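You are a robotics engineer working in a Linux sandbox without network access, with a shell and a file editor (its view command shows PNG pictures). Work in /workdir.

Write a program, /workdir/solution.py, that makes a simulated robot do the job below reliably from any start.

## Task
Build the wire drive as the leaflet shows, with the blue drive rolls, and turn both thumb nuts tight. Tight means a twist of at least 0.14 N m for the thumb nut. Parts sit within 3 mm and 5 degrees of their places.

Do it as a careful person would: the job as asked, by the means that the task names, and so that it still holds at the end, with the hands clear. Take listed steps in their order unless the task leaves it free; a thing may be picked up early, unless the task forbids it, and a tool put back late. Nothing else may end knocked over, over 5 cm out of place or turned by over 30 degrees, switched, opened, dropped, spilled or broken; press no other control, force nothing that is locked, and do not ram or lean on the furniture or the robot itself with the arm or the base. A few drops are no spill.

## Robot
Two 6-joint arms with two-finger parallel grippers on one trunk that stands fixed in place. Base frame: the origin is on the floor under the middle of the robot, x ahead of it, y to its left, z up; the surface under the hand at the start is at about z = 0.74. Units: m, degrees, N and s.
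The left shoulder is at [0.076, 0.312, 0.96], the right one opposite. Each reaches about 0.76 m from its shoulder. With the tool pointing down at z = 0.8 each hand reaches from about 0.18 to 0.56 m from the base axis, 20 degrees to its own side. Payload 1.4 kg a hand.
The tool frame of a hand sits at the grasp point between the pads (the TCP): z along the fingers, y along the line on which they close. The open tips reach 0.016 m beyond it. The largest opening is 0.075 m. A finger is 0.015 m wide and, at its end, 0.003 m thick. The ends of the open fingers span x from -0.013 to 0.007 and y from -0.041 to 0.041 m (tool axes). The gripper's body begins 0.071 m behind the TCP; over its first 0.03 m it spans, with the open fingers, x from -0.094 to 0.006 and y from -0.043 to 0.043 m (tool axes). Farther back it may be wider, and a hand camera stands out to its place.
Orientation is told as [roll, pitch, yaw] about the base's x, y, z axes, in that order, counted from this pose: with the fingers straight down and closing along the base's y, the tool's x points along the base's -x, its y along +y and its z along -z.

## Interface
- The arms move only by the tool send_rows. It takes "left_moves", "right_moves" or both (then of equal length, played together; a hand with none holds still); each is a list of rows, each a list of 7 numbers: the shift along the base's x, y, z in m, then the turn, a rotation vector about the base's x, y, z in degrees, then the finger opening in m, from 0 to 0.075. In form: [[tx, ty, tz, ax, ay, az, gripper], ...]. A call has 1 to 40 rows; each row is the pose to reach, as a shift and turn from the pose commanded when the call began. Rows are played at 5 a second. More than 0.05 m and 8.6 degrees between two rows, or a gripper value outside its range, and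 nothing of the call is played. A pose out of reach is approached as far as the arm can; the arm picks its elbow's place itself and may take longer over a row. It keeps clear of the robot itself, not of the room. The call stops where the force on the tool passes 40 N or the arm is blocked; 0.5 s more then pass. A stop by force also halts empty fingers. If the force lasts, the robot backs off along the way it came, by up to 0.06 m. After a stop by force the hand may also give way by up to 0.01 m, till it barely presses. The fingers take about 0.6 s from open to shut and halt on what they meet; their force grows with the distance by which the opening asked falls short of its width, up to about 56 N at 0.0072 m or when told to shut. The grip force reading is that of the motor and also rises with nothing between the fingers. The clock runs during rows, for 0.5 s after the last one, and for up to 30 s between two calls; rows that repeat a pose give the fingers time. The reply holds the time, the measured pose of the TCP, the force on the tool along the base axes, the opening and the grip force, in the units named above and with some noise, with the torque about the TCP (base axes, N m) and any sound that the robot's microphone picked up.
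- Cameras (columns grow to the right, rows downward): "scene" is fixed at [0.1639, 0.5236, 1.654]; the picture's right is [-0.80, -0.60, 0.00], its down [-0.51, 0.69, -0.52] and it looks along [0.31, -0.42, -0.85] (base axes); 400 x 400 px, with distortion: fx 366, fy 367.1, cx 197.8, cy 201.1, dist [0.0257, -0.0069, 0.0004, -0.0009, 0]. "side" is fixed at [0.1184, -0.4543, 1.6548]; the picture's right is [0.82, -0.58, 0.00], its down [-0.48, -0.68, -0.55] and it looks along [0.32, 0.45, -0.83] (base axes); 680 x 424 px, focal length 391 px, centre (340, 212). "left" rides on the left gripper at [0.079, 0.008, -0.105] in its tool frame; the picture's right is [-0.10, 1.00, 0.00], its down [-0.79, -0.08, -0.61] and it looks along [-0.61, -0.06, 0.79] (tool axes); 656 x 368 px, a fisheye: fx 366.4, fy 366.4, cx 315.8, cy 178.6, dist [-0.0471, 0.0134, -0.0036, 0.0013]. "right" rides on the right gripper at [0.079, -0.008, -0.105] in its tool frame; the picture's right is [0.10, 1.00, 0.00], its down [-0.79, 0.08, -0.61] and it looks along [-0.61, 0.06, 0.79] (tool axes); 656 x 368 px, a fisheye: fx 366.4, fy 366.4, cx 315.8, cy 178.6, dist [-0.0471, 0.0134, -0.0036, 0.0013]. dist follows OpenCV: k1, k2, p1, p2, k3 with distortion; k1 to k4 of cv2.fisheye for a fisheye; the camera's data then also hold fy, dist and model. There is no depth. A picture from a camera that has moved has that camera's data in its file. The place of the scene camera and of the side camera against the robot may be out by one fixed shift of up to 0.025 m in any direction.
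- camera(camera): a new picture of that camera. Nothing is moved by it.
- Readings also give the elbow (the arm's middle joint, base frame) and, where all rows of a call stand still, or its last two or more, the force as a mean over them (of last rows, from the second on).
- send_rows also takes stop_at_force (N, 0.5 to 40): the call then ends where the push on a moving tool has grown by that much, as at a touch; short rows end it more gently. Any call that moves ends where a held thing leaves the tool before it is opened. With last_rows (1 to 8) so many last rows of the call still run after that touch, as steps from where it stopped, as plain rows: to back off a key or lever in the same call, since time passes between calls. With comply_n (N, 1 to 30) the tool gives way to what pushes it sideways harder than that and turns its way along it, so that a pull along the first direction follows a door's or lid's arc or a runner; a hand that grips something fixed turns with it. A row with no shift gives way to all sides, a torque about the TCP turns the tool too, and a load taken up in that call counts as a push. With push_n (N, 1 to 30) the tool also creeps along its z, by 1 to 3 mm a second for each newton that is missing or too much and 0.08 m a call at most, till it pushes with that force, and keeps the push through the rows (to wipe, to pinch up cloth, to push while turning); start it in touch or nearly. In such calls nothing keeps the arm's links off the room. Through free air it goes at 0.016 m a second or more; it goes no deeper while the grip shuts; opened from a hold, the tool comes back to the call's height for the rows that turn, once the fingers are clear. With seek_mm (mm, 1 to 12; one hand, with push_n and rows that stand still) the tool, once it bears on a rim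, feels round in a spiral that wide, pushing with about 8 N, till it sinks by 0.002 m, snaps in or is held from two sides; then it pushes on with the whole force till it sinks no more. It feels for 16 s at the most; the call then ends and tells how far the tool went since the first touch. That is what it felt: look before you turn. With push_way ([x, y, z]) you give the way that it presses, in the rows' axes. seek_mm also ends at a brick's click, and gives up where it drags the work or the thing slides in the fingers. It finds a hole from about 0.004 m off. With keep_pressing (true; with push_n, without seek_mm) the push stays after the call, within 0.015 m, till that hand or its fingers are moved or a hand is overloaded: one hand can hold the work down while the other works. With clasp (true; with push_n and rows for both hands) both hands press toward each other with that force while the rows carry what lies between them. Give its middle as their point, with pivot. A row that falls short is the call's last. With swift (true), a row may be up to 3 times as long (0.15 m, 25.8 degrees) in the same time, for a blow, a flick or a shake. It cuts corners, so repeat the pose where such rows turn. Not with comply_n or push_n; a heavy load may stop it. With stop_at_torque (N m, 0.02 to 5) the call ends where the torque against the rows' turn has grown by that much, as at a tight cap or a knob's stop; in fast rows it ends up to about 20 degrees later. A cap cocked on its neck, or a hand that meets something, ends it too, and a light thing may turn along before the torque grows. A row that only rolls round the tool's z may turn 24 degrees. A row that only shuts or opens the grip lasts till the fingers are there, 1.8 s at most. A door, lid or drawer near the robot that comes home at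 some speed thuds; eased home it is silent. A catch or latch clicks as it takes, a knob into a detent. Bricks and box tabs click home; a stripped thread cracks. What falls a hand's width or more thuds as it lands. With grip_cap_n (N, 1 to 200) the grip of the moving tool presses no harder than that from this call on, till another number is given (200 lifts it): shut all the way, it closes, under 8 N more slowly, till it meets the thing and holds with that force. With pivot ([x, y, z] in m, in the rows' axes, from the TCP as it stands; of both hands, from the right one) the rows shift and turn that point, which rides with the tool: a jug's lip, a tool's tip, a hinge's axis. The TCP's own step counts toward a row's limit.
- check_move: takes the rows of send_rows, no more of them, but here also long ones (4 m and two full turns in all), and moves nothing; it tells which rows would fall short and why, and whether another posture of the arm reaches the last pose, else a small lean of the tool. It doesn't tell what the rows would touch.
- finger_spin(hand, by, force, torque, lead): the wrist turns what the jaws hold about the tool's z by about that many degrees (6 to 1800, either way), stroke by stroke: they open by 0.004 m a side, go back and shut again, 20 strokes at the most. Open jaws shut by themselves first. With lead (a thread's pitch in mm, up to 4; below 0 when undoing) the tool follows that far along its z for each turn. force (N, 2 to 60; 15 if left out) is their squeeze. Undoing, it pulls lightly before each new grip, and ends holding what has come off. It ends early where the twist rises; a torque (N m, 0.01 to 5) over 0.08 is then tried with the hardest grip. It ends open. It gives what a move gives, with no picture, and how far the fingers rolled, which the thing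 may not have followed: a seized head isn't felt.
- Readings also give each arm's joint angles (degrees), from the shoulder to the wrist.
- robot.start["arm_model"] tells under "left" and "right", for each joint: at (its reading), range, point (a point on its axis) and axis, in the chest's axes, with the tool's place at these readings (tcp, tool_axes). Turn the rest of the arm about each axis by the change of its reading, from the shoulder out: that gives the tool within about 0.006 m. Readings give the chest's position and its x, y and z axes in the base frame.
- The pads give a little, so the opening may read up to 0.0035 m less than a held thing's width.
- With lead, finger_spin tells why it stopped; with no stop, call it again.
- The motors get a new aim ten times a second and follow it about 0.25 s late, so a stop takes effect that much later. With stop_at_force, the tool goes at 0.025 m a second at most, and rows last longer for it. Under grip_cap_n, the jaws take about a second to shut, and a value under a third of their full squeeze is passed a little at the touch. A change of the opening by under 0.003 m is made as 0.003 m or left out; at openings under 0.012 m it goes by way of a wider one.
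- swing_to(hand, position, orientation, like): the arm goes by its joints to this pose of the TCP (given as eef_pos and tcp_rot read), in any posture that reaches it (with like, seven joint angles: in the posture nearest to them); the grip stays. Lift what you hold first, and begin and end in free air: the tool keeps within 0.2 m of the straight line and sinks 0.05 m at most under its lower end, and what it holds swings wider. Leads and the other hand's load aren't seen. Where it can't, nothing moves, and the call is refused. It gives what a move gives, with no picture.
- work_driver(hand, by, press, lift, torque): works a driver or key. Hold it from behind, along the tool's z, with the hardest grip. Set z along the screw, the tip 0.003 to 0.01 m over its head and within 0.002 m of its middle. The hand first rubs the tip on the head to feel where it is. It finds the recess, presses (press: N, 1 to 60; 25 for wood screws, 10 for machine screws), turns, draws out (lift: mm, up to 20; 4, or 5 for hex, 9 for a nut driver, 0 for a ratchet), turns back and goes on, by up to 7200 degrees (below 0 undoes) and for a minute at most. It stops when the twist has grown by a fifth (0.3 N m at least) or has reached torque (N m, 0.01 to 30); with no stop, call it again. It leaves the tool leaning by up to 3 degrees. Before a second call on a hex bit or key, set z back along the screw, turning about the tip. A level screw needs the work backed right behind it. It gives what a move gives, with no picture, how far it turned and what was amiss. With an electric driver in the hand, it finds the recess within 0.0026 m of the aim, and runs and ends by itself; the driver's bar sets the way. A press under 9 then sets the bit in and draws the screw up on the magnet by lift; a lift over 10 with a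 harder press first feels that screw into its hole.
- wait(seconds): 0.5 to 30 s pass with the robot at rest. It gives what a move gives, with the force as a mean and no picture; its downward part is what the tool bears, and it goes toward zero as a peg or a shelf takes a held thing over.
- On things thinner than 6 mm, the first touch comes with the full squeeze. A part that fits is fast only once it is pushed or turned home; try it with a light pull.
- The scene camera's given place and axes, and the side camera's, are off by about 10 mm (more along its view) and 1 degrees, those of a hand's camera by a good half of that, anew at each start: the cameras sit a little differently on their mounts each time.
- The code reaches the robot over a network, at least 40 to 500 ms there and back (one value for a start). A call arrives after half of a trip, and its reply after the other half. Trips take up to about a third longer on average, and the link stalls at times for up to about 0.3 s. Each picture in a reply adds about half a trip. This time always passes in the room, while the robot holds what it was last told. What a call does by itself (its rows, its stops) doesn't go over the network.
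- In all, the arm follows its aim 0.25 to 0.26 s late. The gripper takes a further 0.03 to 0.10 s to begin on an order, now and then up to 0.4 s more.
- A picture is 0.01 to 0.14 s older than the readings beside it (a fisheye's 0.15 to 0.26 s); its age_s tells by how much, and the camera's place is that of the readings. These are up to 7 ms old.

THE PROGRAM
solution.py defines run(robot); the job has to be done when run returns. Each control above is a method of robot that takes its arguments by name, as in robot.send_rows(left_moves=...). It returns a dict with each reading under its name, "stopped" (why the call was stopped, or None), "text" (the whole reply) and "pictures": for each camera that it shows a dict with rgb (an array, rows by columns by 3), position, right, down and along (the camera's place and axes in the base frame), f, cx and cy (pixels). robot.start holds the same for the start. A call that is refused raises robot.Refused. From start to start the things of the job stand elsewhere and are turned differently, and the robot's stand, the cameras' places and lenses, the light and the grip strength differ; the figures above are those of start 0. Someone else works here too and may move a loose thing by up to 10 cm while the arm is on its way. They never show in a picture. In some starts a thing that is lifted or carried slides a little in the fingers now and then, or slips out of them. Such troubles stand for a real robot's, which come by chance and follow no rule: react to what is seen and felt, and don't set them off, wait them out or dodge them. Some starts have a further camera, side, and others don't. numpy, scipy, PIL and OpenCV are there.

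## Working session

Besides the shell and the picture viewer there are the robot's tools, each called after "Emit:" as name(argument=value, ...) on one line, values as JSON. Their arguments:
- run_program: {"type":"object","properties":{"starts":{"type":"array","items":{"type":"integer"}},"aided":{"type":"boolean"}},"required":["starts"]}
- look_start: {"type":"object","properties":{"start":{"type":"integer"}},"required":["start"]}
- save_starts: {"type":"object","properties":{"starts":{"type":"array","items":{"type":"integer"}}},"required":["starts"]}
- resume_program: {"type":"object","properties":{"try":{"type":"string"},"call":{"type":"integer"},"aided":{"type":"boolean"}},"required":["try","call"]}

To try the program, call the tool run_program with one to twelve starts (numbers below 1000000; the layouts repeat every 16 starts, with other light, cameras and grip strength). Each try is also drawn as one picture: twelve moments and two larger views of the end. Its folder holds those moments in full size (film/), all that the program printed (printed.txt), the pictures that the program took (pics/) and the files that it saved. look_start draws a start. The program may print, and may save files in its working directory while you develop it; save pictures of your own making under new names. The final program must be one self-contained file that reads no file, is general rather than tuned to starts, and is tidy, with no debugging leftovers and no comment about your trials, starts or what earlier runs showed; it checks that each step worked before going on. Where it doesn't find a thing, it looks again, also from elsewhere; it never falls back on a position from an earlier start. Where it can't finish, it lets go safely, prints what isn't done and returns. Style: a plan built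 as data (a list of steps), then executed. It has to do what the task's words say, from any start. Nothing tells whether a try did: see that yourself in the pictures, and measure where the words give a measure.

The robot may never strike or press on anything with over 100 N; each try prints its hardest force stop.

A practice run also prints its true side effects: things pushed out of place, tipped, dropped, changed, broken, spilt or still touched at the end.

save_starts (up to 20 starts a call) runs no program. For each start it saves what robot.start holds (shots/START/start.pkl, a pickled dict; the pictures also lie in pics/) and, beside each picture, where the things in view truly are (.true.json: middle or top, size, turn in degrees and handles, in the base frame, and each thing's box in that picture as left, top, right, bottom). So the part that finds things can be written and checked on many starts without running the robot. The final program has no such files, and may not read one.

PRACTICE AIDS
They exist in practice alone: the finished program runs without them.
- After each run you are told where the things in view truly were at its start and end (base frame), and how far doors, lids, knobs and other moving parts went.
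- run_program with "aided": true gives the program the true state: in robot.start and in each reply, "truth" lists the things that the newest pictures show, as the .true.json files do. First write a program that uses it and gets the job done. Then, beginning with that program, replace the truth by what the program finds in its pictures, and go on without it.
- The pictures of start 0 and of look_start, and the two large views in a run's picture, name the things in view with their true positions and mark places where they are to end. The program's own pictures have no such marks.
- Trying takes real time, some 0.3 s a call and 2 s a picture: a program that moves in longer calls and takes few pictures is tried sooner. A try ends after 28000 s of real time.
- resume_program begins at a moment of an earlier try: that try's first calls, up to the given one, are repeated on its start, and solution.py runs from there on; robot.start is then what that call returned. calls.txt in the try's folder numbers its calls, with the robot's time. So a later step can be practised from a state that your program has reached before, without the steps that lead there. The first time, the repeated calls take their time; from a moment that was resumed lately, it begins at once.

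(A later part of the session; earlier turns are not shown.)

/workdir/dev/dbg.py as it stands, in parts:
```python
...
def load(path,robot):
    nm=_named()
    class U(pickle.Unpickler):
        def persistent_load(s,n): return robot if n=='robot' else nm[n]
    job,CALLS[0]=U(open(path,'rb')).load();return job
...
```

Emit:
run_program(starts=[54,55,49])

```text
start 54: the program ran to its end; ended at 467 s after 199 calls; force stops 0; side effects: none; picture: runs/031_start54/film.png
truly, at the start (base frame, m): small gear middle [0.56, 0.218, 0.749], turned -121.0 degrees; large gear middle [0.413, 0.184, 0.75], turned -90.0 degrees; drive roll middle [0.387, -0.036, 0.746], turned -83.0 degrees; left-hand pressure arm middle [0.641, 0.409, 0.761], turned -95.0 degrees; tensioner middle [0.549, -0.066, 0.752], turned -59.0 degrees; large gear middle [0.366, 0.33, 0.75], turned -99.0 degrees; drive roll middle [0.563, -0.305, 0.746], turned -102.0 degrees; right-hand pressure arm middle [0.637, 0.155, 0.761], turned -64.0 degrees; tensioner middle [0.629, -0.21, 0.752], turned -69.0 degrees; middle wire guide middle [0.506, 0.238, 0.757], turned -92.0 degrees; inlet guide middle [0.506, 0.181, 0.757], turned -68.0 degrees; thumb nut middle [0.524, -0.242, 0.747], turned -69.0 degrees; thumb nut middle [0.401, -0.165, 0.747], turned -111.0 degrees; drive roll middle [0.463, -0.215, 0.746], turned -90.0 degrees
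truly, at the end (base frame, m): small gear middle [0.564, 0.218, 0.749], turned -122.0 degrees; large gear middle [0.413, 0.184, 0.75], turned -90.0 degrees; drive roll middle [0.389, -0.034, 0.746], turned -82.0 degrees; left-hand pressure arm middle [0.64, 0.41, 0.761], turned -95.0 degrees; tensioner middle [0.549, -0.066, 0.752], turned -59.0 degrees; large gear middle [0.366, 0.33, 0.75], turned -99.0 degrees; drive roll middle [0.563, -0.305, 0.746], turned -102.0 degrees; right-hand pressure arm middle [0.637, 0.155, 0.761], turned -64.0 degrees; tensioner middle [0.63, -0.209, 0.752], turned -69.0 degrees; middle wire guide middle [0.509, 0.237, 0.757], turned -92.0 degrees; inlet guide middle [0.506, 0.181, 0.757], turned -68.0 degrees; thumb nut middle [0.524, -0.242, 0.747], turned -69.0 degrees; thumb nut middle [0.404, -0.164, 0.747], turned -109.0 degrees; drive roll middle [0.463, -0.215, 0.746], turned -90.0 degrees

start 55: the program ran to its end; ended at 485 s after 193 calls; force stops 0; side effects: none; picture: runs/031_start55/film.png
truly, at the start (base frame, m): small gear middle [0.339, 0.107, 0.749], turned -107.0 degrees; large gear middle [0.373, 0.215, 0.75], turned -77.0 degrees; drive roll middle [0.376, -0.128, 0.746], turned -123.0 degrees; left-hand pressure arm middle [0.63, 0.424, 0.761], turned -86.0 degrees; tensioner middle [0.645, -0.131, 0.752], turned -91.0 degrees; large gear middle [0.462, 0.374, 0.75], turned -87.0 degrees; drive roll middle [0.533, -0.338, 0.746], turned -84.0 degrees; right-hand pressure arm middle [0.661, 0.169, 0.761], turned -79.0 degrees; tensioner middle [0.694, -0.255, 0.752], turned -115.0 degrees; middle wire guide middle [0.525, 0.2, 0.757], turned -106.0 degrees; inlet guide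 middle [0.42, 0.277, 0.757], turned -90.0 degrees; thumb nut middle [0.517, -0.194, 0.747], turned -116.0 degrees; thumb nut middle [0.337, -0.28, 0.747], turned -121.0 degrees; drive roll middle [0.463, -0.215, 0.746], turned -90.0 degrees; drive roll middle [0.538, -0.14, 0.746], turned -90.0 degrees
truly, at the end (base frame, m): small gear middle [0.339, 0.107, 0.749], turned -107.0 degrees; large gear middle [0.374, 0.214, 0.75], turned -77.0 degrees; drive roll middle [0.406, -0.184, 0.746], turned -121.0 degrees; left-hand pressure arm middle [0.627, 0.424, 0.761], turned -86.0 degrees; tensioner middle [0.645, -0.131, 0.752], turned -91.0 degrees; large gear middle [0.462, 0.374, 0.75], turned -87.0 degrees; drive roll middle [0.533, -0.338, 0.746], turned -84.0 degrees; right-hand pressure arm middle [0.661, 0.169, 0.761], turned -79.0 degrees; tensioner middle [0.695, -0.255, 0.752], turned -116.0 degrees; middle wire guide middle [0.524, 0.201, 0.757], turned -106.0 degrees; inlet guide middle [0.42, 0.277, 0.757], turned -90.0 degrees; thumb nut middle [0.517, -0.194, 0.747], turned -116.0 degrees; thumb nut middle [0.341, -0.281, 0.747], turned -121.0 degrees; drive roll middle [0.463, -0.215, 0.746], turned -90.0 degrees

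start 49: the program ran to its end; ended at 515 s after 200 calls; force stops 0; side effects: none; picture: runs/031_start49/film.png
truly, at the start (base frame, m): small gear middle [0.353, 0.11, 0.749], turned -75.0 degrees; large gear middle [0.493, 0.162, 0.75], turned -62.0 degrees; drive roll middle [0.557, -0.055, 0.746], turned -105.0 degrees; left-hand pressure arm middle [0.543, 0.388, 0.761], turned -70.0 degrees; tensioner middle [0.622, -0.127, 0.752], turned -85.0 degrees; large gear middle [0.333, 0.271, 0.75], turned -79.0 degrees; drive roll middle [0.531, -0.315, 0.746], turned -105.0 degrees; right-hand pressure arm middle [0.599, 0.252, 0.761], turned -116.0 degrees; tensioner middle [0.644, -0.227, 0.752], turned -98.0 degrees; middle wire guide middle [0.529, 0.22, 0.757], turned -75.0 degrees; inlet guide middle [0.49, 0.236, 0.757], turned -96.0 degrees; thumb nut middle [0.465, -0.158, 0.747], turned -84.0 degrees; thumb nut middle [0.458, -0.293, 0.747], turned -90.0 degrees; drive roll middle [0.463, -0.215, 0.746], turned -90.0 degrees
truly, at the end (base frame, m): small gear middle [0.354, 0.11, 0.749], turned -76.0 degrees; large gear middle [0.493, 0.162, 0.75], turned -62.0 degrees; drive roll middle [0.557, -0.055, 0.746], turned -105.0 degrees; left-hand pressure arm middle [0.544, 0.388, 0.761], turned -70.0 degrees; tensioner middle [0.622, -0.127, 0.752], turned -85.0 degrees; large gear middle [0.334, 0.271, 0.75], turned -79.0 degrees; drive roll middle [0.533, -0.316, 0.746], turned -105.0 degrees; right-hand pressure arm middle [0.599, 0.252, 0.761], turned -116.0 degrees; tensioner middle [0.644, -0.227, 0.752], turned -98.0 degrees; middle wire guide middle [0.531, 0.221, 0.757], turned -75.0 degrees; inlet guide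 middle [0.49, 0.236, 0.757], turned -96.0 degrees; thumb nut middle [0.465, -0.158, 0.747], turned -84.0 degrees; thumb nut middle [0.463, -0.294, 0.747], turned -90.0 degrees; drive roll middle [0.463, -0.215, 0.746], turned -90.0 degrees
```

```bash
cd /workdir; grep -E "^(left pressure|- )" runs/031_start54/out.txt | head -16; grep -E "^(left pressure|- )" runs/031_start55/out.txt | head -16; python3 - <<'E'
import pickle,numpy as np,collections
np.set_printoptions(precision=2,suppress=True,linewidth=170)
for s in (54,55,49):
    o=pickle.load(open(f'runs/031_start{s}/w.pkl','rb'));i=0;print(s)
    while i<len(o):
        name=o[i][0];n=0
        while i+n<len(o) and o[i+n][0]==name: n+=1
        L,U=o[i:i+n],o[i+n:i+2*n];i+=2*n
        if len(U)<n: break
        d=np.array([l[3]-u[3] for l,u in zip(L,U)]);jz=np.array([l[4] for l in L])
        print(' ',name,L[0][1],'deg per m of lever',((d*jz).sum(0)/((jz*jz).sum(0)+100)*1000)[1:5],'mm',(np.radians(d)*jz).sum(1).round(1),'unl',np.mean([u[3] for u in U],0))
E
```

```text
left pressure arm left [-11.  65.  39.  45.  82. -15.] [ 0.08 -0.68 -0.67 -0.78 -0.21  0.21] [   0. -557. -317.  -65.   -7.   -0.]
left pressure arm left [-12.  65.  39.  45.  82. -15.] [ 0.15 -0.93 -0.63 -0.72 -0.02  0.12] [   0. -557. -316.  -64.   -7.    0.]
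left pressure arm left [-19.  28.  89.  62.  91.   0.] [-0.08 -0.75 -0.02  0.6  -0.15  0.07] [   0. -299. -175.   70.    3.   -1.]
left pressure arm left [-19.  28.  89.  62.  91.   0.] [ 0.03 -0.68 -0.39  0.89 -0.15  0.18] [   0. -298. -175.   70.    3.   -1.]
left pressure arm left [-20.  38.  74.  52.  91.  -0.] [ 0.11 -0.8  -0.52  0.07  0.08  0.28] [   0. -410. -248.    2.    3.   -1.]
left pressure arm left [-19.  38.  73.  53.  91.   0.] [-0.06 -0.96 -0.16 -0.33  0.    0.02] [   0. -409. -247.    3.    3.   -1.]
left pressure arm left [-20.  51.  55.  43.  91.   0.] [-0.   -0.76 -0.22 -1.15 -0.08  0.07] [   0. -523. -320.  -67.    3.   -2.]
left pressure arm left [-20.  51.  55.  43.  91.  -0.] [ 0.02 -1.02 -0.27 -1.13 -0.08  0.08] [   0. -523. -318.  -66.    3.   -2.]
- left [-11.  65.  37.  45.  82. -15.] [-0.01 -0.48  0.74 -0.43 -0.08  0.05] [   0. -575. -335.  -83.  -10.   -0.]
- left [-11.  65.  38.  44.  82. -15.] [ 0.12 -0.94 -0.09  0.06  0.12  0.04] [   0. -573. -332.  -80.  -10.    0.]
- left [-19.  27.  89.  63.  91.   0.] [-0.02 -0.26 -0.05 -0.07 -0.15  0.14] [   0. -320. -199.   47.    4.   -1.]
- left [-19.  27.  89.  63.  91.   0.] [ 0.02 -0.26  0.06  0.03 -0.05  0.28] [   0. -321. -200.   47.    3.   -1.]
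- left [-20.  37.  73.  52.  91.   0.] [ 0.09 -0.09  0.01  0.13  0.08 -0.03] [   0. -431. -272.  -22.    3.   -1.]
- left [-19.  37.  73.  53.  91.   0.] [-0.07 -0.32  0.2  -0.14  0.02  0.1 ] [   0. -431. -271.  -20.    3.   -1.]
- left [-20.  50.  55.  42.  91.   0.] [-0.04 -0.1  -0.56  0.22  0.04 -0.05] [   0. -539. -337.  -85.    3.   -1.]
- left [-20.  50.  55.  42.  91.  -0.] [ 0.06 -0.13 -0.35  0.25  0.2   0.2 ] [   0. -540. -338.  -86.    3.   -1.]
left pressure arm left [-12.  70.  31.  52.  87.  -9.] [-0.04 -1.51  1.16 -1.61 -0.26  0.12] [   0. -559. -312.  -60.   -3.    1.]
left pressure arm left [-12.  69.  33.  51.  87.  -9.] [-0.03 -0.96 -0.48 -0.85 -0.16  0.07] [   0. -557. -311.  -58.   -4.    1.]
left pressure arm left [-19.  29.  88.  66.  92.  -0.] [-0.07 -0.64 -0.11  0.54 -0.1  -0.12] [   0. -299. -170.   76.    4.   -2.]
left pressure arm left [-19.  29.  88.  66.  92.  -0.] [ 0.01 -0.62 -0.3   0.71 -0.1  -0.15] [   0. -299. -170.   76.    4.   -2.]
left pressure arm left [-20.  39.  72.  56.  92.  -1.] [-0.01 -0.52 -0.53  0.08 -0.03  0.17] [   0. -411. -244.    6.    4.   -2.]
left pressure arm left [-19.  39.  72.  57.  92.  -0.] [-0.12 -0.58 -0.72 -0.08 -0.1  -0.13] [   0. -409. -242.    8.    4.   -2.]
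left pressure arm left [-20.  53.  51.  48.  93.  -1.] [-0.11 -0.73 -0.06 -1.16 -0.22 -0.08] [   0. -525. -315.  -62.    4.   -1.]
left pressure arm left [-20.  53.  51.  48.  93.  -1.] [-0.05 -0.84  0.12 -1.12 -0.19  0.15] [   0. -525. -315.  -63.    4.   -1.]
- left [-12.  68.  33.  50.  87.  -9.] [ 0.03  0.18 -1.25  0.61 -0.1   0.23] [   0. -573. -328.  -76.   -5.    1.]
- left [-12.  69.  31.  51.  87.  -9.] [-0.02 -0.64  1.28 -0.42 -0.01 -0.05] [   0. -576. -330.  -79.   -6.    1.]
- left [-19.  29.  87.  67.  92.  -0.] [-0.08 -0.4   0.29 -0.3  -0.21 -0.04] [   0. -320. -192.   54.    4.   -2.]
- left [-19.  29.  87.  67.  92.  -0.] [-0.08 -0.42  0.45 -0.23 -0.   -0.14] [   0. -321. -193.   53.    4.   -2.]
- left [-19.  39.  71.  57.  92.  -0.] [-0.07 -0.11  0.23 -0.19 -0.06  0.02] [   0. -431. -266.  -15.    4.   -1.]
- left [-19.  39.  71.  57.  92.  -0.] [-0.11 -0.29  0.13 -0.22 -0.17 -0.03] [   0. -430. -264.  -13.    4.   -1.]
- left [-20.  52.  51.  47.  92.  -1.] [ 0.   -0.41  0.45 -0.17 -0.04  0.18] [   0. -541. -332.  -80.    4.   -0.]
- left [-20.  52.  52.  46.  92.  -1.] [-0.05 -0.1  -0.37  0.31 -0.02 -0.13] [   0. -540. -332.  -80.    3.   -0.]
54
  left pressure arm left deg per m of lever [ 1.04  1.33 13.34  0.15] mm [10.2  3.9  3.3  4.6  7.3  6.2  5.8  9.3] unl [ 0.02 -0.32 -0.    0.01  0.02  0.09]
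  large gear left deg per m of lever [ 0.74  1.29  0.54 -1.43] mm [2.  1.7] unl [ 0.02 -0.08 -0.08  0.11 -0.07  0.03]
  blue drive roll right deg per m of lever [ 0.45  0.16 13.38 -0.15] mm [2.  0.7] unl [-0.01 -0.22 -0.22 -0.01  0.    0.05]
  tensioner right deg per m of lever [0.75 0.57 1.38 1.17] mm [3.9 6.3] unl [ 0.07 -0.27 -0.14 -0.21  0.07 -0.01]
  small gear left deg per m of lever [ 0.02  0.08  6.26 -1.97] mm [-0.6  1.1] unl [ 0.02 -0.48 -0.31  0.21  0.01  0.05]
  middle guide left deg per m of lever [ 0.98  1.75 -6.44 -5.07] mm [5.9 4. ] unl [-0.   -0.17  0.04 -0.1   0.07  0.12]
  thumb nut right deg per m of lever [-0.43  0.72 -1.05  3.2 ] mm [ 0.4 -1. ] unl [ 0.01 -0.31  0.01 -0.06  0.01  0.09]
55
  left pressure arm left deg per m of lever [ 1.24  0.68 16.87  0.49] mm [ 5.7 13.1  3.6  4.5  6.2  5.7  6.7  5.7] unl [-0.05 -0.27  0.15 -0.08 -0.08  0.01]
  large gear left deg per m of lever [ 1.49 -0.61  4.18 -2.48] mm [2.2 1.9] unl [-0.09 -0.15  0.09 -0.22 -0.02  0.14]
  tensioner right deg per m of lever [  0.51  -0.2    4.3  -11.65] mm [7.2 0.6] unl [ 0.06 -0.09 -0.07  0.1   0.05  0.06]
  small gear left deg per m of lever [-0.01  1.    7.54 -2.21] mm [-0.2  1.7] unl [ 0.09 -0.32  0.31 -0.23 -0.02  0.12]
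  middle guide left deg per m of lever [ 1.78 -1.07 42.11  0.46] mm [4.8 5.8] unl [ 0.02 -0.14  0.3  -0.04 -0.07  0.08]
  thumb nut right deg per m of lever [ 0.49 -0.5   4.49  0.84] mm [0.1 0.2] unl [-0.05 -0.05 -0.23  0.07 -0.14 -0.  ]
49
  left pressure arm left deg per m of lever [1.51 1.24 8.77 8.12] mm [ 7.5  5.4  3.4  3.3  4.7  5.9 12.7 11.6] unl [-0.01 -0.15 -0.14  0.08 -0.01  0.03]
  large gear left deg per m of lever [ 0.85  0.64 -0.49  0.55] mm [1.1 1.5] unl [ 0.02  0.04 -0.17 -0.03 -0.06  0.04]
  blue drive roll right deg per m of lever [0.52 1.58 5.06 1.94] mm [3.4 4. ] unl [-0.02 -0.32  0.13 -0.06  0.09  0.07]
  tensioner right deg per m of lever [ 0.4   0.9   0.95 -0.86] mm [3.1 4.9] unl [-0.   -0.57  0.26 -0.36  0.04 -0.04]
  small gear left deg per m of lever [0.73 0.1  5.01 3.49] mm [1.2 1.6] unl [ 0.13 -0.07 -0.13  0.01  0.11  0.24]
  middle guide left deg per m of lever [ 0.66  1.19 -5.23  5.26] mm [4.1 3.4] unl [ 0.03 -0.23 -0.19 -0.    0.17  0.19]
  thumb nut right deg per m of lever [ 0.51  0.36 12.38 -2.25] mm [1.6 1.6] unl [ 0.04 -0.28  0.08 -0.16  0.12  0.07]
```

```bash
cd /workdir; ls; wc -l src/*; ls dev; ls runs | tail -30
```

```text
dev
pics
runs
shots
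solution.py
src
start0
tools_list.py
v
   89 src/a_math.py
  126 src/b_shape.py
   46 src/c_hand.py
  124 src/c_parts.py
   55 src/d_kinds.py
  204 src/d_view.py
   63 src/e_chain.py
  179 src/f_arm.py
  192 src/g_find.py
   93 src/h_bench.py
  108 src/i_grips.py
  168 src/j_scout.py
   31 src/k_plan.py
  389 src/l_job.py
 1867 total
__pycache__
arm0.pkl
arm1.pkl
ba0.py
cal_32.pkl
cal_33.pkl
cal_34.pkl
cal_35.pkl
cal_36.pkl
cal_37.pkl
cal_38.pkl
cal_39.pkl
crop.py
data.py
dbg.py
det_32.pkl
det_43.pkl
ex.py
fing0.pkl
geo.py
kin.py
lib.py
m_arm.py
m_fing.py
m_parts.py
m_plate.py
mont.py
plate0.pkl
plate1.pkl
plates.pkl
r5.py
snap.py
st.py
t_cal.py
t_cal2.py
t_cal3.py
t_cal4.py
t_col.py
t_det.py
t_leaf.py
t_mount.py
t_plan.py
t_way.py
x1.py
x2.py
x3.py
x4.py
025_start35
025_start36
025_start37
025_start38
025_start39
027_start35
027_start40
027_start41
027_start42
027_start43
027_start44
027_start45
027_start46
027_start47
028_start40
029_start48
029_start50
029_start52
029_start56
030_start49
030_start51
030_start53
030_start54
030_start55
030_start57
030_start61
030_start72
031_start49
031_start54
031_start55
```

```bash
cd /workdir; cat src/a_math.py src/e_chain.py src/f_arm.py
```

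```text
import functools
import itertools
import math

import cv2
import numpy as np
from scipy.spatial import ConvexHull


# ---------------------------------------------------------------- poses (4 x 4, millimetres)

DOWN = np.diag([-1.0, 1.0, -1.0, 1.0])
inv = np.linalg.inv
norm = np.linalg.norm


def unit(v):
    return np.asarray(v, float) / norm(v)


def wrap(degrees, period=360.0):
    return (degrees + period / 2) % period - period / 2


def rot(vector):
    return cv2.Rodrigues(np.asarray(vector, float).reshape(3, 1))[0]


def rotvec(matrix):
    r = matrix[:3, :3]
    v = np.array([r[2, 1] - r[1, 2], r[0, 2] - r[2, 0], r[1, 0] - r[0, 1]]) / 2
    sine, cosine = norm(v), (np.trace(r) - 1) / 2
    if sine < 1e-9:
        return v if cosine > 0 else cv2.Rodrigues(np.ascontiguousarray(r))[0].ravel()
    return v * math.atan2(sine, cosine) / sine


def pose(place=(0, 0, 0), axes=None):
    t = np.eye(4)
    t[:3, 3] = place
    if axes is not None:
        t[:3, :3] = axes[:3, :3]
    return t


def shift(x=0.0, y=0.0, z=0.0):
    return pose((x, y, z))


def turn(axis, degrees):
    return pose(axes=rot(np.eye(3)["xyz".index(axis)] * math.radians(degrees)))


def twist(v):
    """The pose for a shift v[:3] and a rotation vector v[3:]."""
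    return pose(v[:3], rot(v[3:]))


def untwist(t):
    return np.r_[t[:3, 3], rotvec(t)]


def apply(t, points):
    return np.asarray(points, float) @ t[:3, :3].T + t[:3, 3]


def heading(t):
    return math.degrees(math.atan2(t[1, 0] - t[0, 1], t[0, 0] + t[1, 1]))


def lean(t):
    return math.degrees(math.acos(min(1.0, max(-1.0, t[2, 2]))))


def angle(t):
    return math.degrees(norm(rotvec(t)))


def upright(t):
    return pose(t[:3, 3], turn("z", heading(t)))


def between(a, b, share):
    return pose(a[:3, 3] + share * (b[:3, 3] - a[:3, 3]),
                rot(share * rotvec(b @ inv(a))) @ a[:3, :3])


def cross(a, b):
    return a[..., [1, 2, 0]] * b[..., [2, 0, 1]] - a[..., [2, 0, 1]] * b[..., [1, 2, 0]]


# ---------------------------------------------------------------- an arm's joints

JOINTS = [0, 1, 3, 4, 5, 6]


class Chain:
    """The six joints of one arm: a swivel, three parallel hinges, and two wrist axes that meet."""

    def __init__(self, start, side):
        model = start["arm_model"][side]
        chest = pose(np.array(start["chest position"]) * 1000, np.array(start["chest axes"]).T)
        self.rest = np.array(model["at"], float)[JOINTS]
        self.range = np.array(model["range"], float)[JOINTS]
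        self.points = apply(chest, np.array(model["point"])[JOINTS] * 1000)
        self.axes = np.array([unit(chest[:3, :3] @ a) for a in np.array(model["axis"])[JOINTS]])
        u, _, v = np.linalg.svd(np.array(model["tool_axes"]).T)
        self.tool = chest @ pose(np.array(model["tcp"]) * 1000, u @ v)
        along = np.linalg.lstsq(np.c_[self.axes[5], -self.axes[4]], self.points[4] - self.points[5], rcond=None)[0]
        wrist = self.points[5] + along[0] * self.axes[5]
        self.wrist = apply(inv(self.tool), wrist)
        self.base = self.points[0] * (1, 1, 0)
        out = cross(self.axes[1], np.array([0, 0, 1.0]))
        joints = [complex(p[2], (p - self.base) @ out) for p in (*self.points[1:4], wrist)]
        self.shoulder, self.links = joints[0], np.abs(np.diff(joints))
        self.zero = 0.0
        self.signs = np.array([np.sign(self.axes[0, 2]), 1, 1, 1, 1, 1])
        for k in (4, 5):
            change = self.solve(self.forward(self.rest + np.eye(6)[k])) - self.solve(self.tool)
            self.signs[k] = np.sign(change[k])
        self.zero = self.rest - self.solve(self.tool)

    def frames(self, q):
        """How each link has moved from its rest, and the joints' points and axes."""
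        moved, points, axes = np.eye(4), [], []
        for point, axis, change in zip(self.points, self.axes, np.radians(q - self.rest)):
            points.append(apply(moved, point))
            axes.append(moved[:3, :3] @ axis)
            r = rot(axis * change)
            moved = moved @ pose(point - r @ point, r)
        return moved, np.array(points), np.array(axes)

    def forward(self, q):
        return self.frames(q)[0] @ self.tool

    def solve(self, tool):
        """The joint angles for a tool pose; out of reach, the elbow's angle falls below its range."""
        wrist = apply(tool, self.wrist) - self.base
        swivel = math.atan2(wrist[1], wrist[0])
        out, side = np.array([math.cos(swivel), math.sin(swivel), 0]), np.array([-math.sin(swivel), math.cos(swivel), 0])
        z = tool[:3, 2]
        last = complex(z[2], z @ out)
        span = complex(wrist[2], wrist @ out) - self.links[2] * last / abs(last) - self.shoulder
        a, b = self.links[:2]
        cosine = (abs(span) ** 2 - a * a - b * b) / (2 * a * b)
        bend = math.acos(max(cosine, -1.0)) if cosine < 1 else -math.sqrt(2 * (cosine - 1))
        upper = np.angle(span) - math.atan2(b * math.sin(bend), a + b * math.cos(bend))
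        hinge = unit(cross(side, z))
        roll = math.atan2(tool[:3, 1] @ hinge, tool[:3, 0] @ hinge)
        angles = np.degrees([swivel, upper, bend, np.angle(last) - upper - bend, math.asin(z @ side), roll])
        middle = self.range.mean(1)
        return middle + wrap(self.signs * angles + self.zero - middle)


# ---------------------------------------------------------------- moving one arm

# The joints stick within about these angles of their aim. Shaking the aim by as much lets them creep to it.
STICKING = np.array([0.28, 0.62, -0.52, 0.6, 0.4, 0.45])
FADING = (2.2, -2.0, 1.8, -1.6, 1.4, -1.2, 1.0, -0.8, 0.0, 0.0)
TABLE_HEIGHT = 740.0
LEAST_BEND = 12.0
DEGREES = np.r_[np.ones(3), np.full(3, math.pi / 180)]
# What the readings miss: the six joints' offsets, the flange's shift and turn, and the foot's shift and tilt.
USUAL_ERRORS = np.r_[0, -0.25, 0.6, 0.25, 0, 0, -1.1, 0.2, -4.0, 0, 0.15, 0, 0, 0, -4, 0, -0.95]
ERROR_SPREADS = np.r_[0.6, 0.5, 0.6, 2.8, 2.0, 1.6, 1.3, 0.9, 1.0, 0.25, 0.25, 0.2, 11, 4, 4, 0.35, 0.3]


class Trouble(Exception):
    """A step did not work out."""


def read_pose(reply, side):
    roll, pitch, yaw = reply[side + "_tcp_rot"]
    return pose(np.array(reply[side + "_eef_pos"]) * 1000, turn("z", yaw) @ turn("y", pitch) @ turn("x", roll) @ DOWN)


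def pointing(yaw, tilt):
    """The tool pointing down, then tipped away from its camera and turned about the upright."""
    return turn("z", yaw) @ turn("y", -tilt) @ DOWN


def mount_of(view, tool, opening):
    """The camera's true pose in the tool's frame, from where the fingers show in its picture."""
    view.frame = given = inv(tool) @ view.given
    shape, fits = hand_shape(round(opening)), []
    for depth in (-14, -7, 0, 7, 14):
        place = pose(given[:3, 2] * depth)
        for _, old, new in best_slides(view, shape, place, (), 50, 2):
            start = pose(place[:3, 3] + (view.rays(new) - view.rays(old)) * 110)
            fits.append(fit([view], shape, start, belief(7, 0.35), expected=np.eye(4), sigmas=(4, 3, 2, 1.4, 1, 0.8)))
    return inv(max(fits, key=lambda f: f.score).place) @ given


def flex(angles):
    """How far the joints give under the arm's weight beyond what their motors read."""
    upper, fore, hand = np.sin(np.radians(np.cumsum(angles[1:4])))
    return np.array([0, 0.67 * upper + 0.39 * fore + 0.12 * hand, -0.48 * fore - 0.15 * hand, 0.7 * hand, 0, 0])


class Arm:
    """Moves the tool to true poses, making up for the joints' friction and for the errors of their readings."""

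    def __init__(self, robot, side, start):
        self.robot, self.side = robot, side
        self.chain = Chain(start, side)
        self.set_errors(USUAL_ERRORS)
        self.sag = np.array([0, -0.2, -0.12, 0, 0, 0])
        self.update(start)
        self.command = self.read
        self.outward = 1 if side == "left" else -1
        self.home = self.polar(40 * self.outward, 270, TABLE_HEIGHT + 250, 0)
        self.asked = min(self.opening, 75.0)
        self.lens = View(start["pictures"][side])
        self.mount = mount_of(self.lens, self.read, self.opening)

    def polar(self, bearing, radius, height, tilt, yaw=0):
        """The tool's pose this far from the arm's foot, facing away from it."""
        return pose(apply(pose(self.chain.base, turn("z", bearing)), (radius, 0, height)), pointing(bearing + yaw, tilt))

    def update(self, reply):
        self.reply = reply
        self.read = read_pose(reply, self.side)
        self.opening = reply[self.side + "_opening"] * 1000
        self.moment = np.array(reply[self.side + "_moment"], float)

    def foot(self, errors):
        middle = self.chain.base + (0, 0, TABLE_HEIGHT + 130)
        return pose(middle) @ twist(np.r_[errors[12:], 0] * DEGREES) @ pose(-middle)

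    def true(self, angles, errors):
        """The tool's pose at these readings."""
        return self.foot(errors) @ self.chain.forward(angles + errors[:6] + flex(angles)) @ twist(errors[6:12] * DEGREES)

    def angles(self, tool):
        """The readings at which the tool truly has this pose."""
        q = self.chain.solve(self.from_foot @ tool @ self.from_flange) - self.errors[:6]
        return q - flex(q - flex(q))

    def drawn_in(self, tool):
        """The pose, moved toward the arm's foot as far as it takes to bring it within reach."""
        inward = pose(unit((self.chain.base - tool[:3, 3]) * (1, 1, 0)) * 2)
        for _ in range(100):
            if self.angles(tool)[2] > LEAST_BEND:
                break
            tool = inward @ tool
        return tool

    def set_errors(self, errors):
        self.errors, self.from_foot, self.from_flange = errors, inv(self.foot(errors)), inv(twist(errors[6:12] * DEGREES))

    @property
    def tool(self):
        return self.true(self.chain.solve(self.read), self.errors)

    @property
    def aim(self):
        return self.true(self.chain.solve(self.command) - self.sag, self.errors)

    def look(self):
        view = View(self.robot.camera(camera=self.side)["pictures"][self.side])
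        view.arm, view.angles, view.hand = self, self.chain.solve(self.read), hand_shape(round(self.opening))
        return self.placed(view)

    def placed(self, view):
        """Sets the view's pose by what is now known of the arm."""
        view.tool = self.true(view.angles, self.errors)
        view.frame = view.tool @ self.mount
        view.covers = [(view.hand, view.tool)]
        return view

    def play(self, tools, shakes=(), opening=None, **options):
        """Sends the poses as rows, the last of them shaken."""
        self.asked = self.asked if opening is None else float(np.clip(opening, 0, 75))
        shakes = np.r_[np.zeros(len(tools) - len(shakes)), shakes]
        low, high = (self.chain.range + (2, -2)).T
        size = 3 if options.get("swift") else 1
        last, commands = self.chain.solve(self.command), [self.command]
        for tool, shake in zip(tools, shakes):
            q = np.clip(self.angles(tool) + self.sag + STICKING * shake, low + (0, 0, 5, 0, 0, 0), high)
            for count in itertools.count(1):
                steps = commands[-1:] + [self.chain.forward(last + (q - last) * (k + 1) / count) for k in range(count)]
                if all(norm((b - a)[:3, 3]) < 48 * size and angle(b @ inv(a)) < 8.4 * size for a, b in zip(steps, steps[1:])):
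                    break
            last, commands = q, commands + steps[1:]
        del commands[0]
        for first in range(0, len(commands), 40):
            part = commands[first:first + 40]
            rows = [[*((c[:3, 3] - self.command[:3, 3]) / 1000).tolist(),
                     *np.degrees(rotvec(c @ inv(self.command))).tolist(), self.asked / 1000] for c in part]
            self.update(self.robot.send_rows(**{self.side + "_moves": rows}, **options))
            self.command = part[-1]
            if self.reply["stopped"] or "out of reach" in self.reply["text"]:
                self.command = self.read
                return False
        return True

    def way(self, *goals, step=40.0, begin=None):
        """Poses along straight lines that bend round the arm's own foot, turning as the joints do."""
        here, tools = self.aim if begin is None else begin, []
        for goal in goals:
            a, b = self.angles(here), self.angles(goal)
            turned = sum(angle(self.chain.forward(a + (b - a) * (k + 1) / 4) @ inv(self.chain.forward(a + (b - a) * k / 4)))
                         for k in range(4))
            count = max(math.ceil(norm(goal[:3, 3] - here[:3, 3]) / step), math.ceil(turned / 6.5),
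                        math.ceil(np.abs(b - a).max() / 9), 1)
            least = min(330, *(norm((end[:3, 3] - self.chain.base)[:2]) for end in (here, goal)))
            for share in np.arange(1, count) / count:
                point = here[:3, 3] + share * (goal[:3, 3] - here[:3, 3]) - self.chain.base
                point[:2] *= max(1, least / norm(point[:2]))
                tools.append(pose(point + self.chain.base, self.true(a + share * (b - a), self.errors)))
            tools.append(goal)
            here = goal
        return tools

    def follow(self, tools, shakes=(), opening=None):
        if not self.play(tools, shakes, opening):
            raise Trouble("the %s arm stopped short: %s" % (self.side, self.reply["stopped"] or "out of reach"))

    def go(self, *goals, opening=None, step=40.0):
        self.follow(self.way(*goals, step=step) + [goals[-1]] * 4, opening=opening)

    def settle(self, *goals, step=3.5):
        """Creeps there and comes to rest in the middle of the friction, so that further small moves are exact."""
        tools = self.way(*goals, step=step)
        self.follow(tools + [goals[-1]] * len(FADING), np.r_[1.3 * (-1.0) ** np.arange(len(tools), 0, -1), FADING])
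        miss = self.chain.solve(self.command) - self.chain.solve(self.read) - self.sag
        if np.abs(miss).max() < 1.0:
            self.sag += 0.3 * np.clip(miss, -0.4, 0.4)

    def grip(self, opening, **options):
        self.play([self.aim], opening=opening, **options)
```

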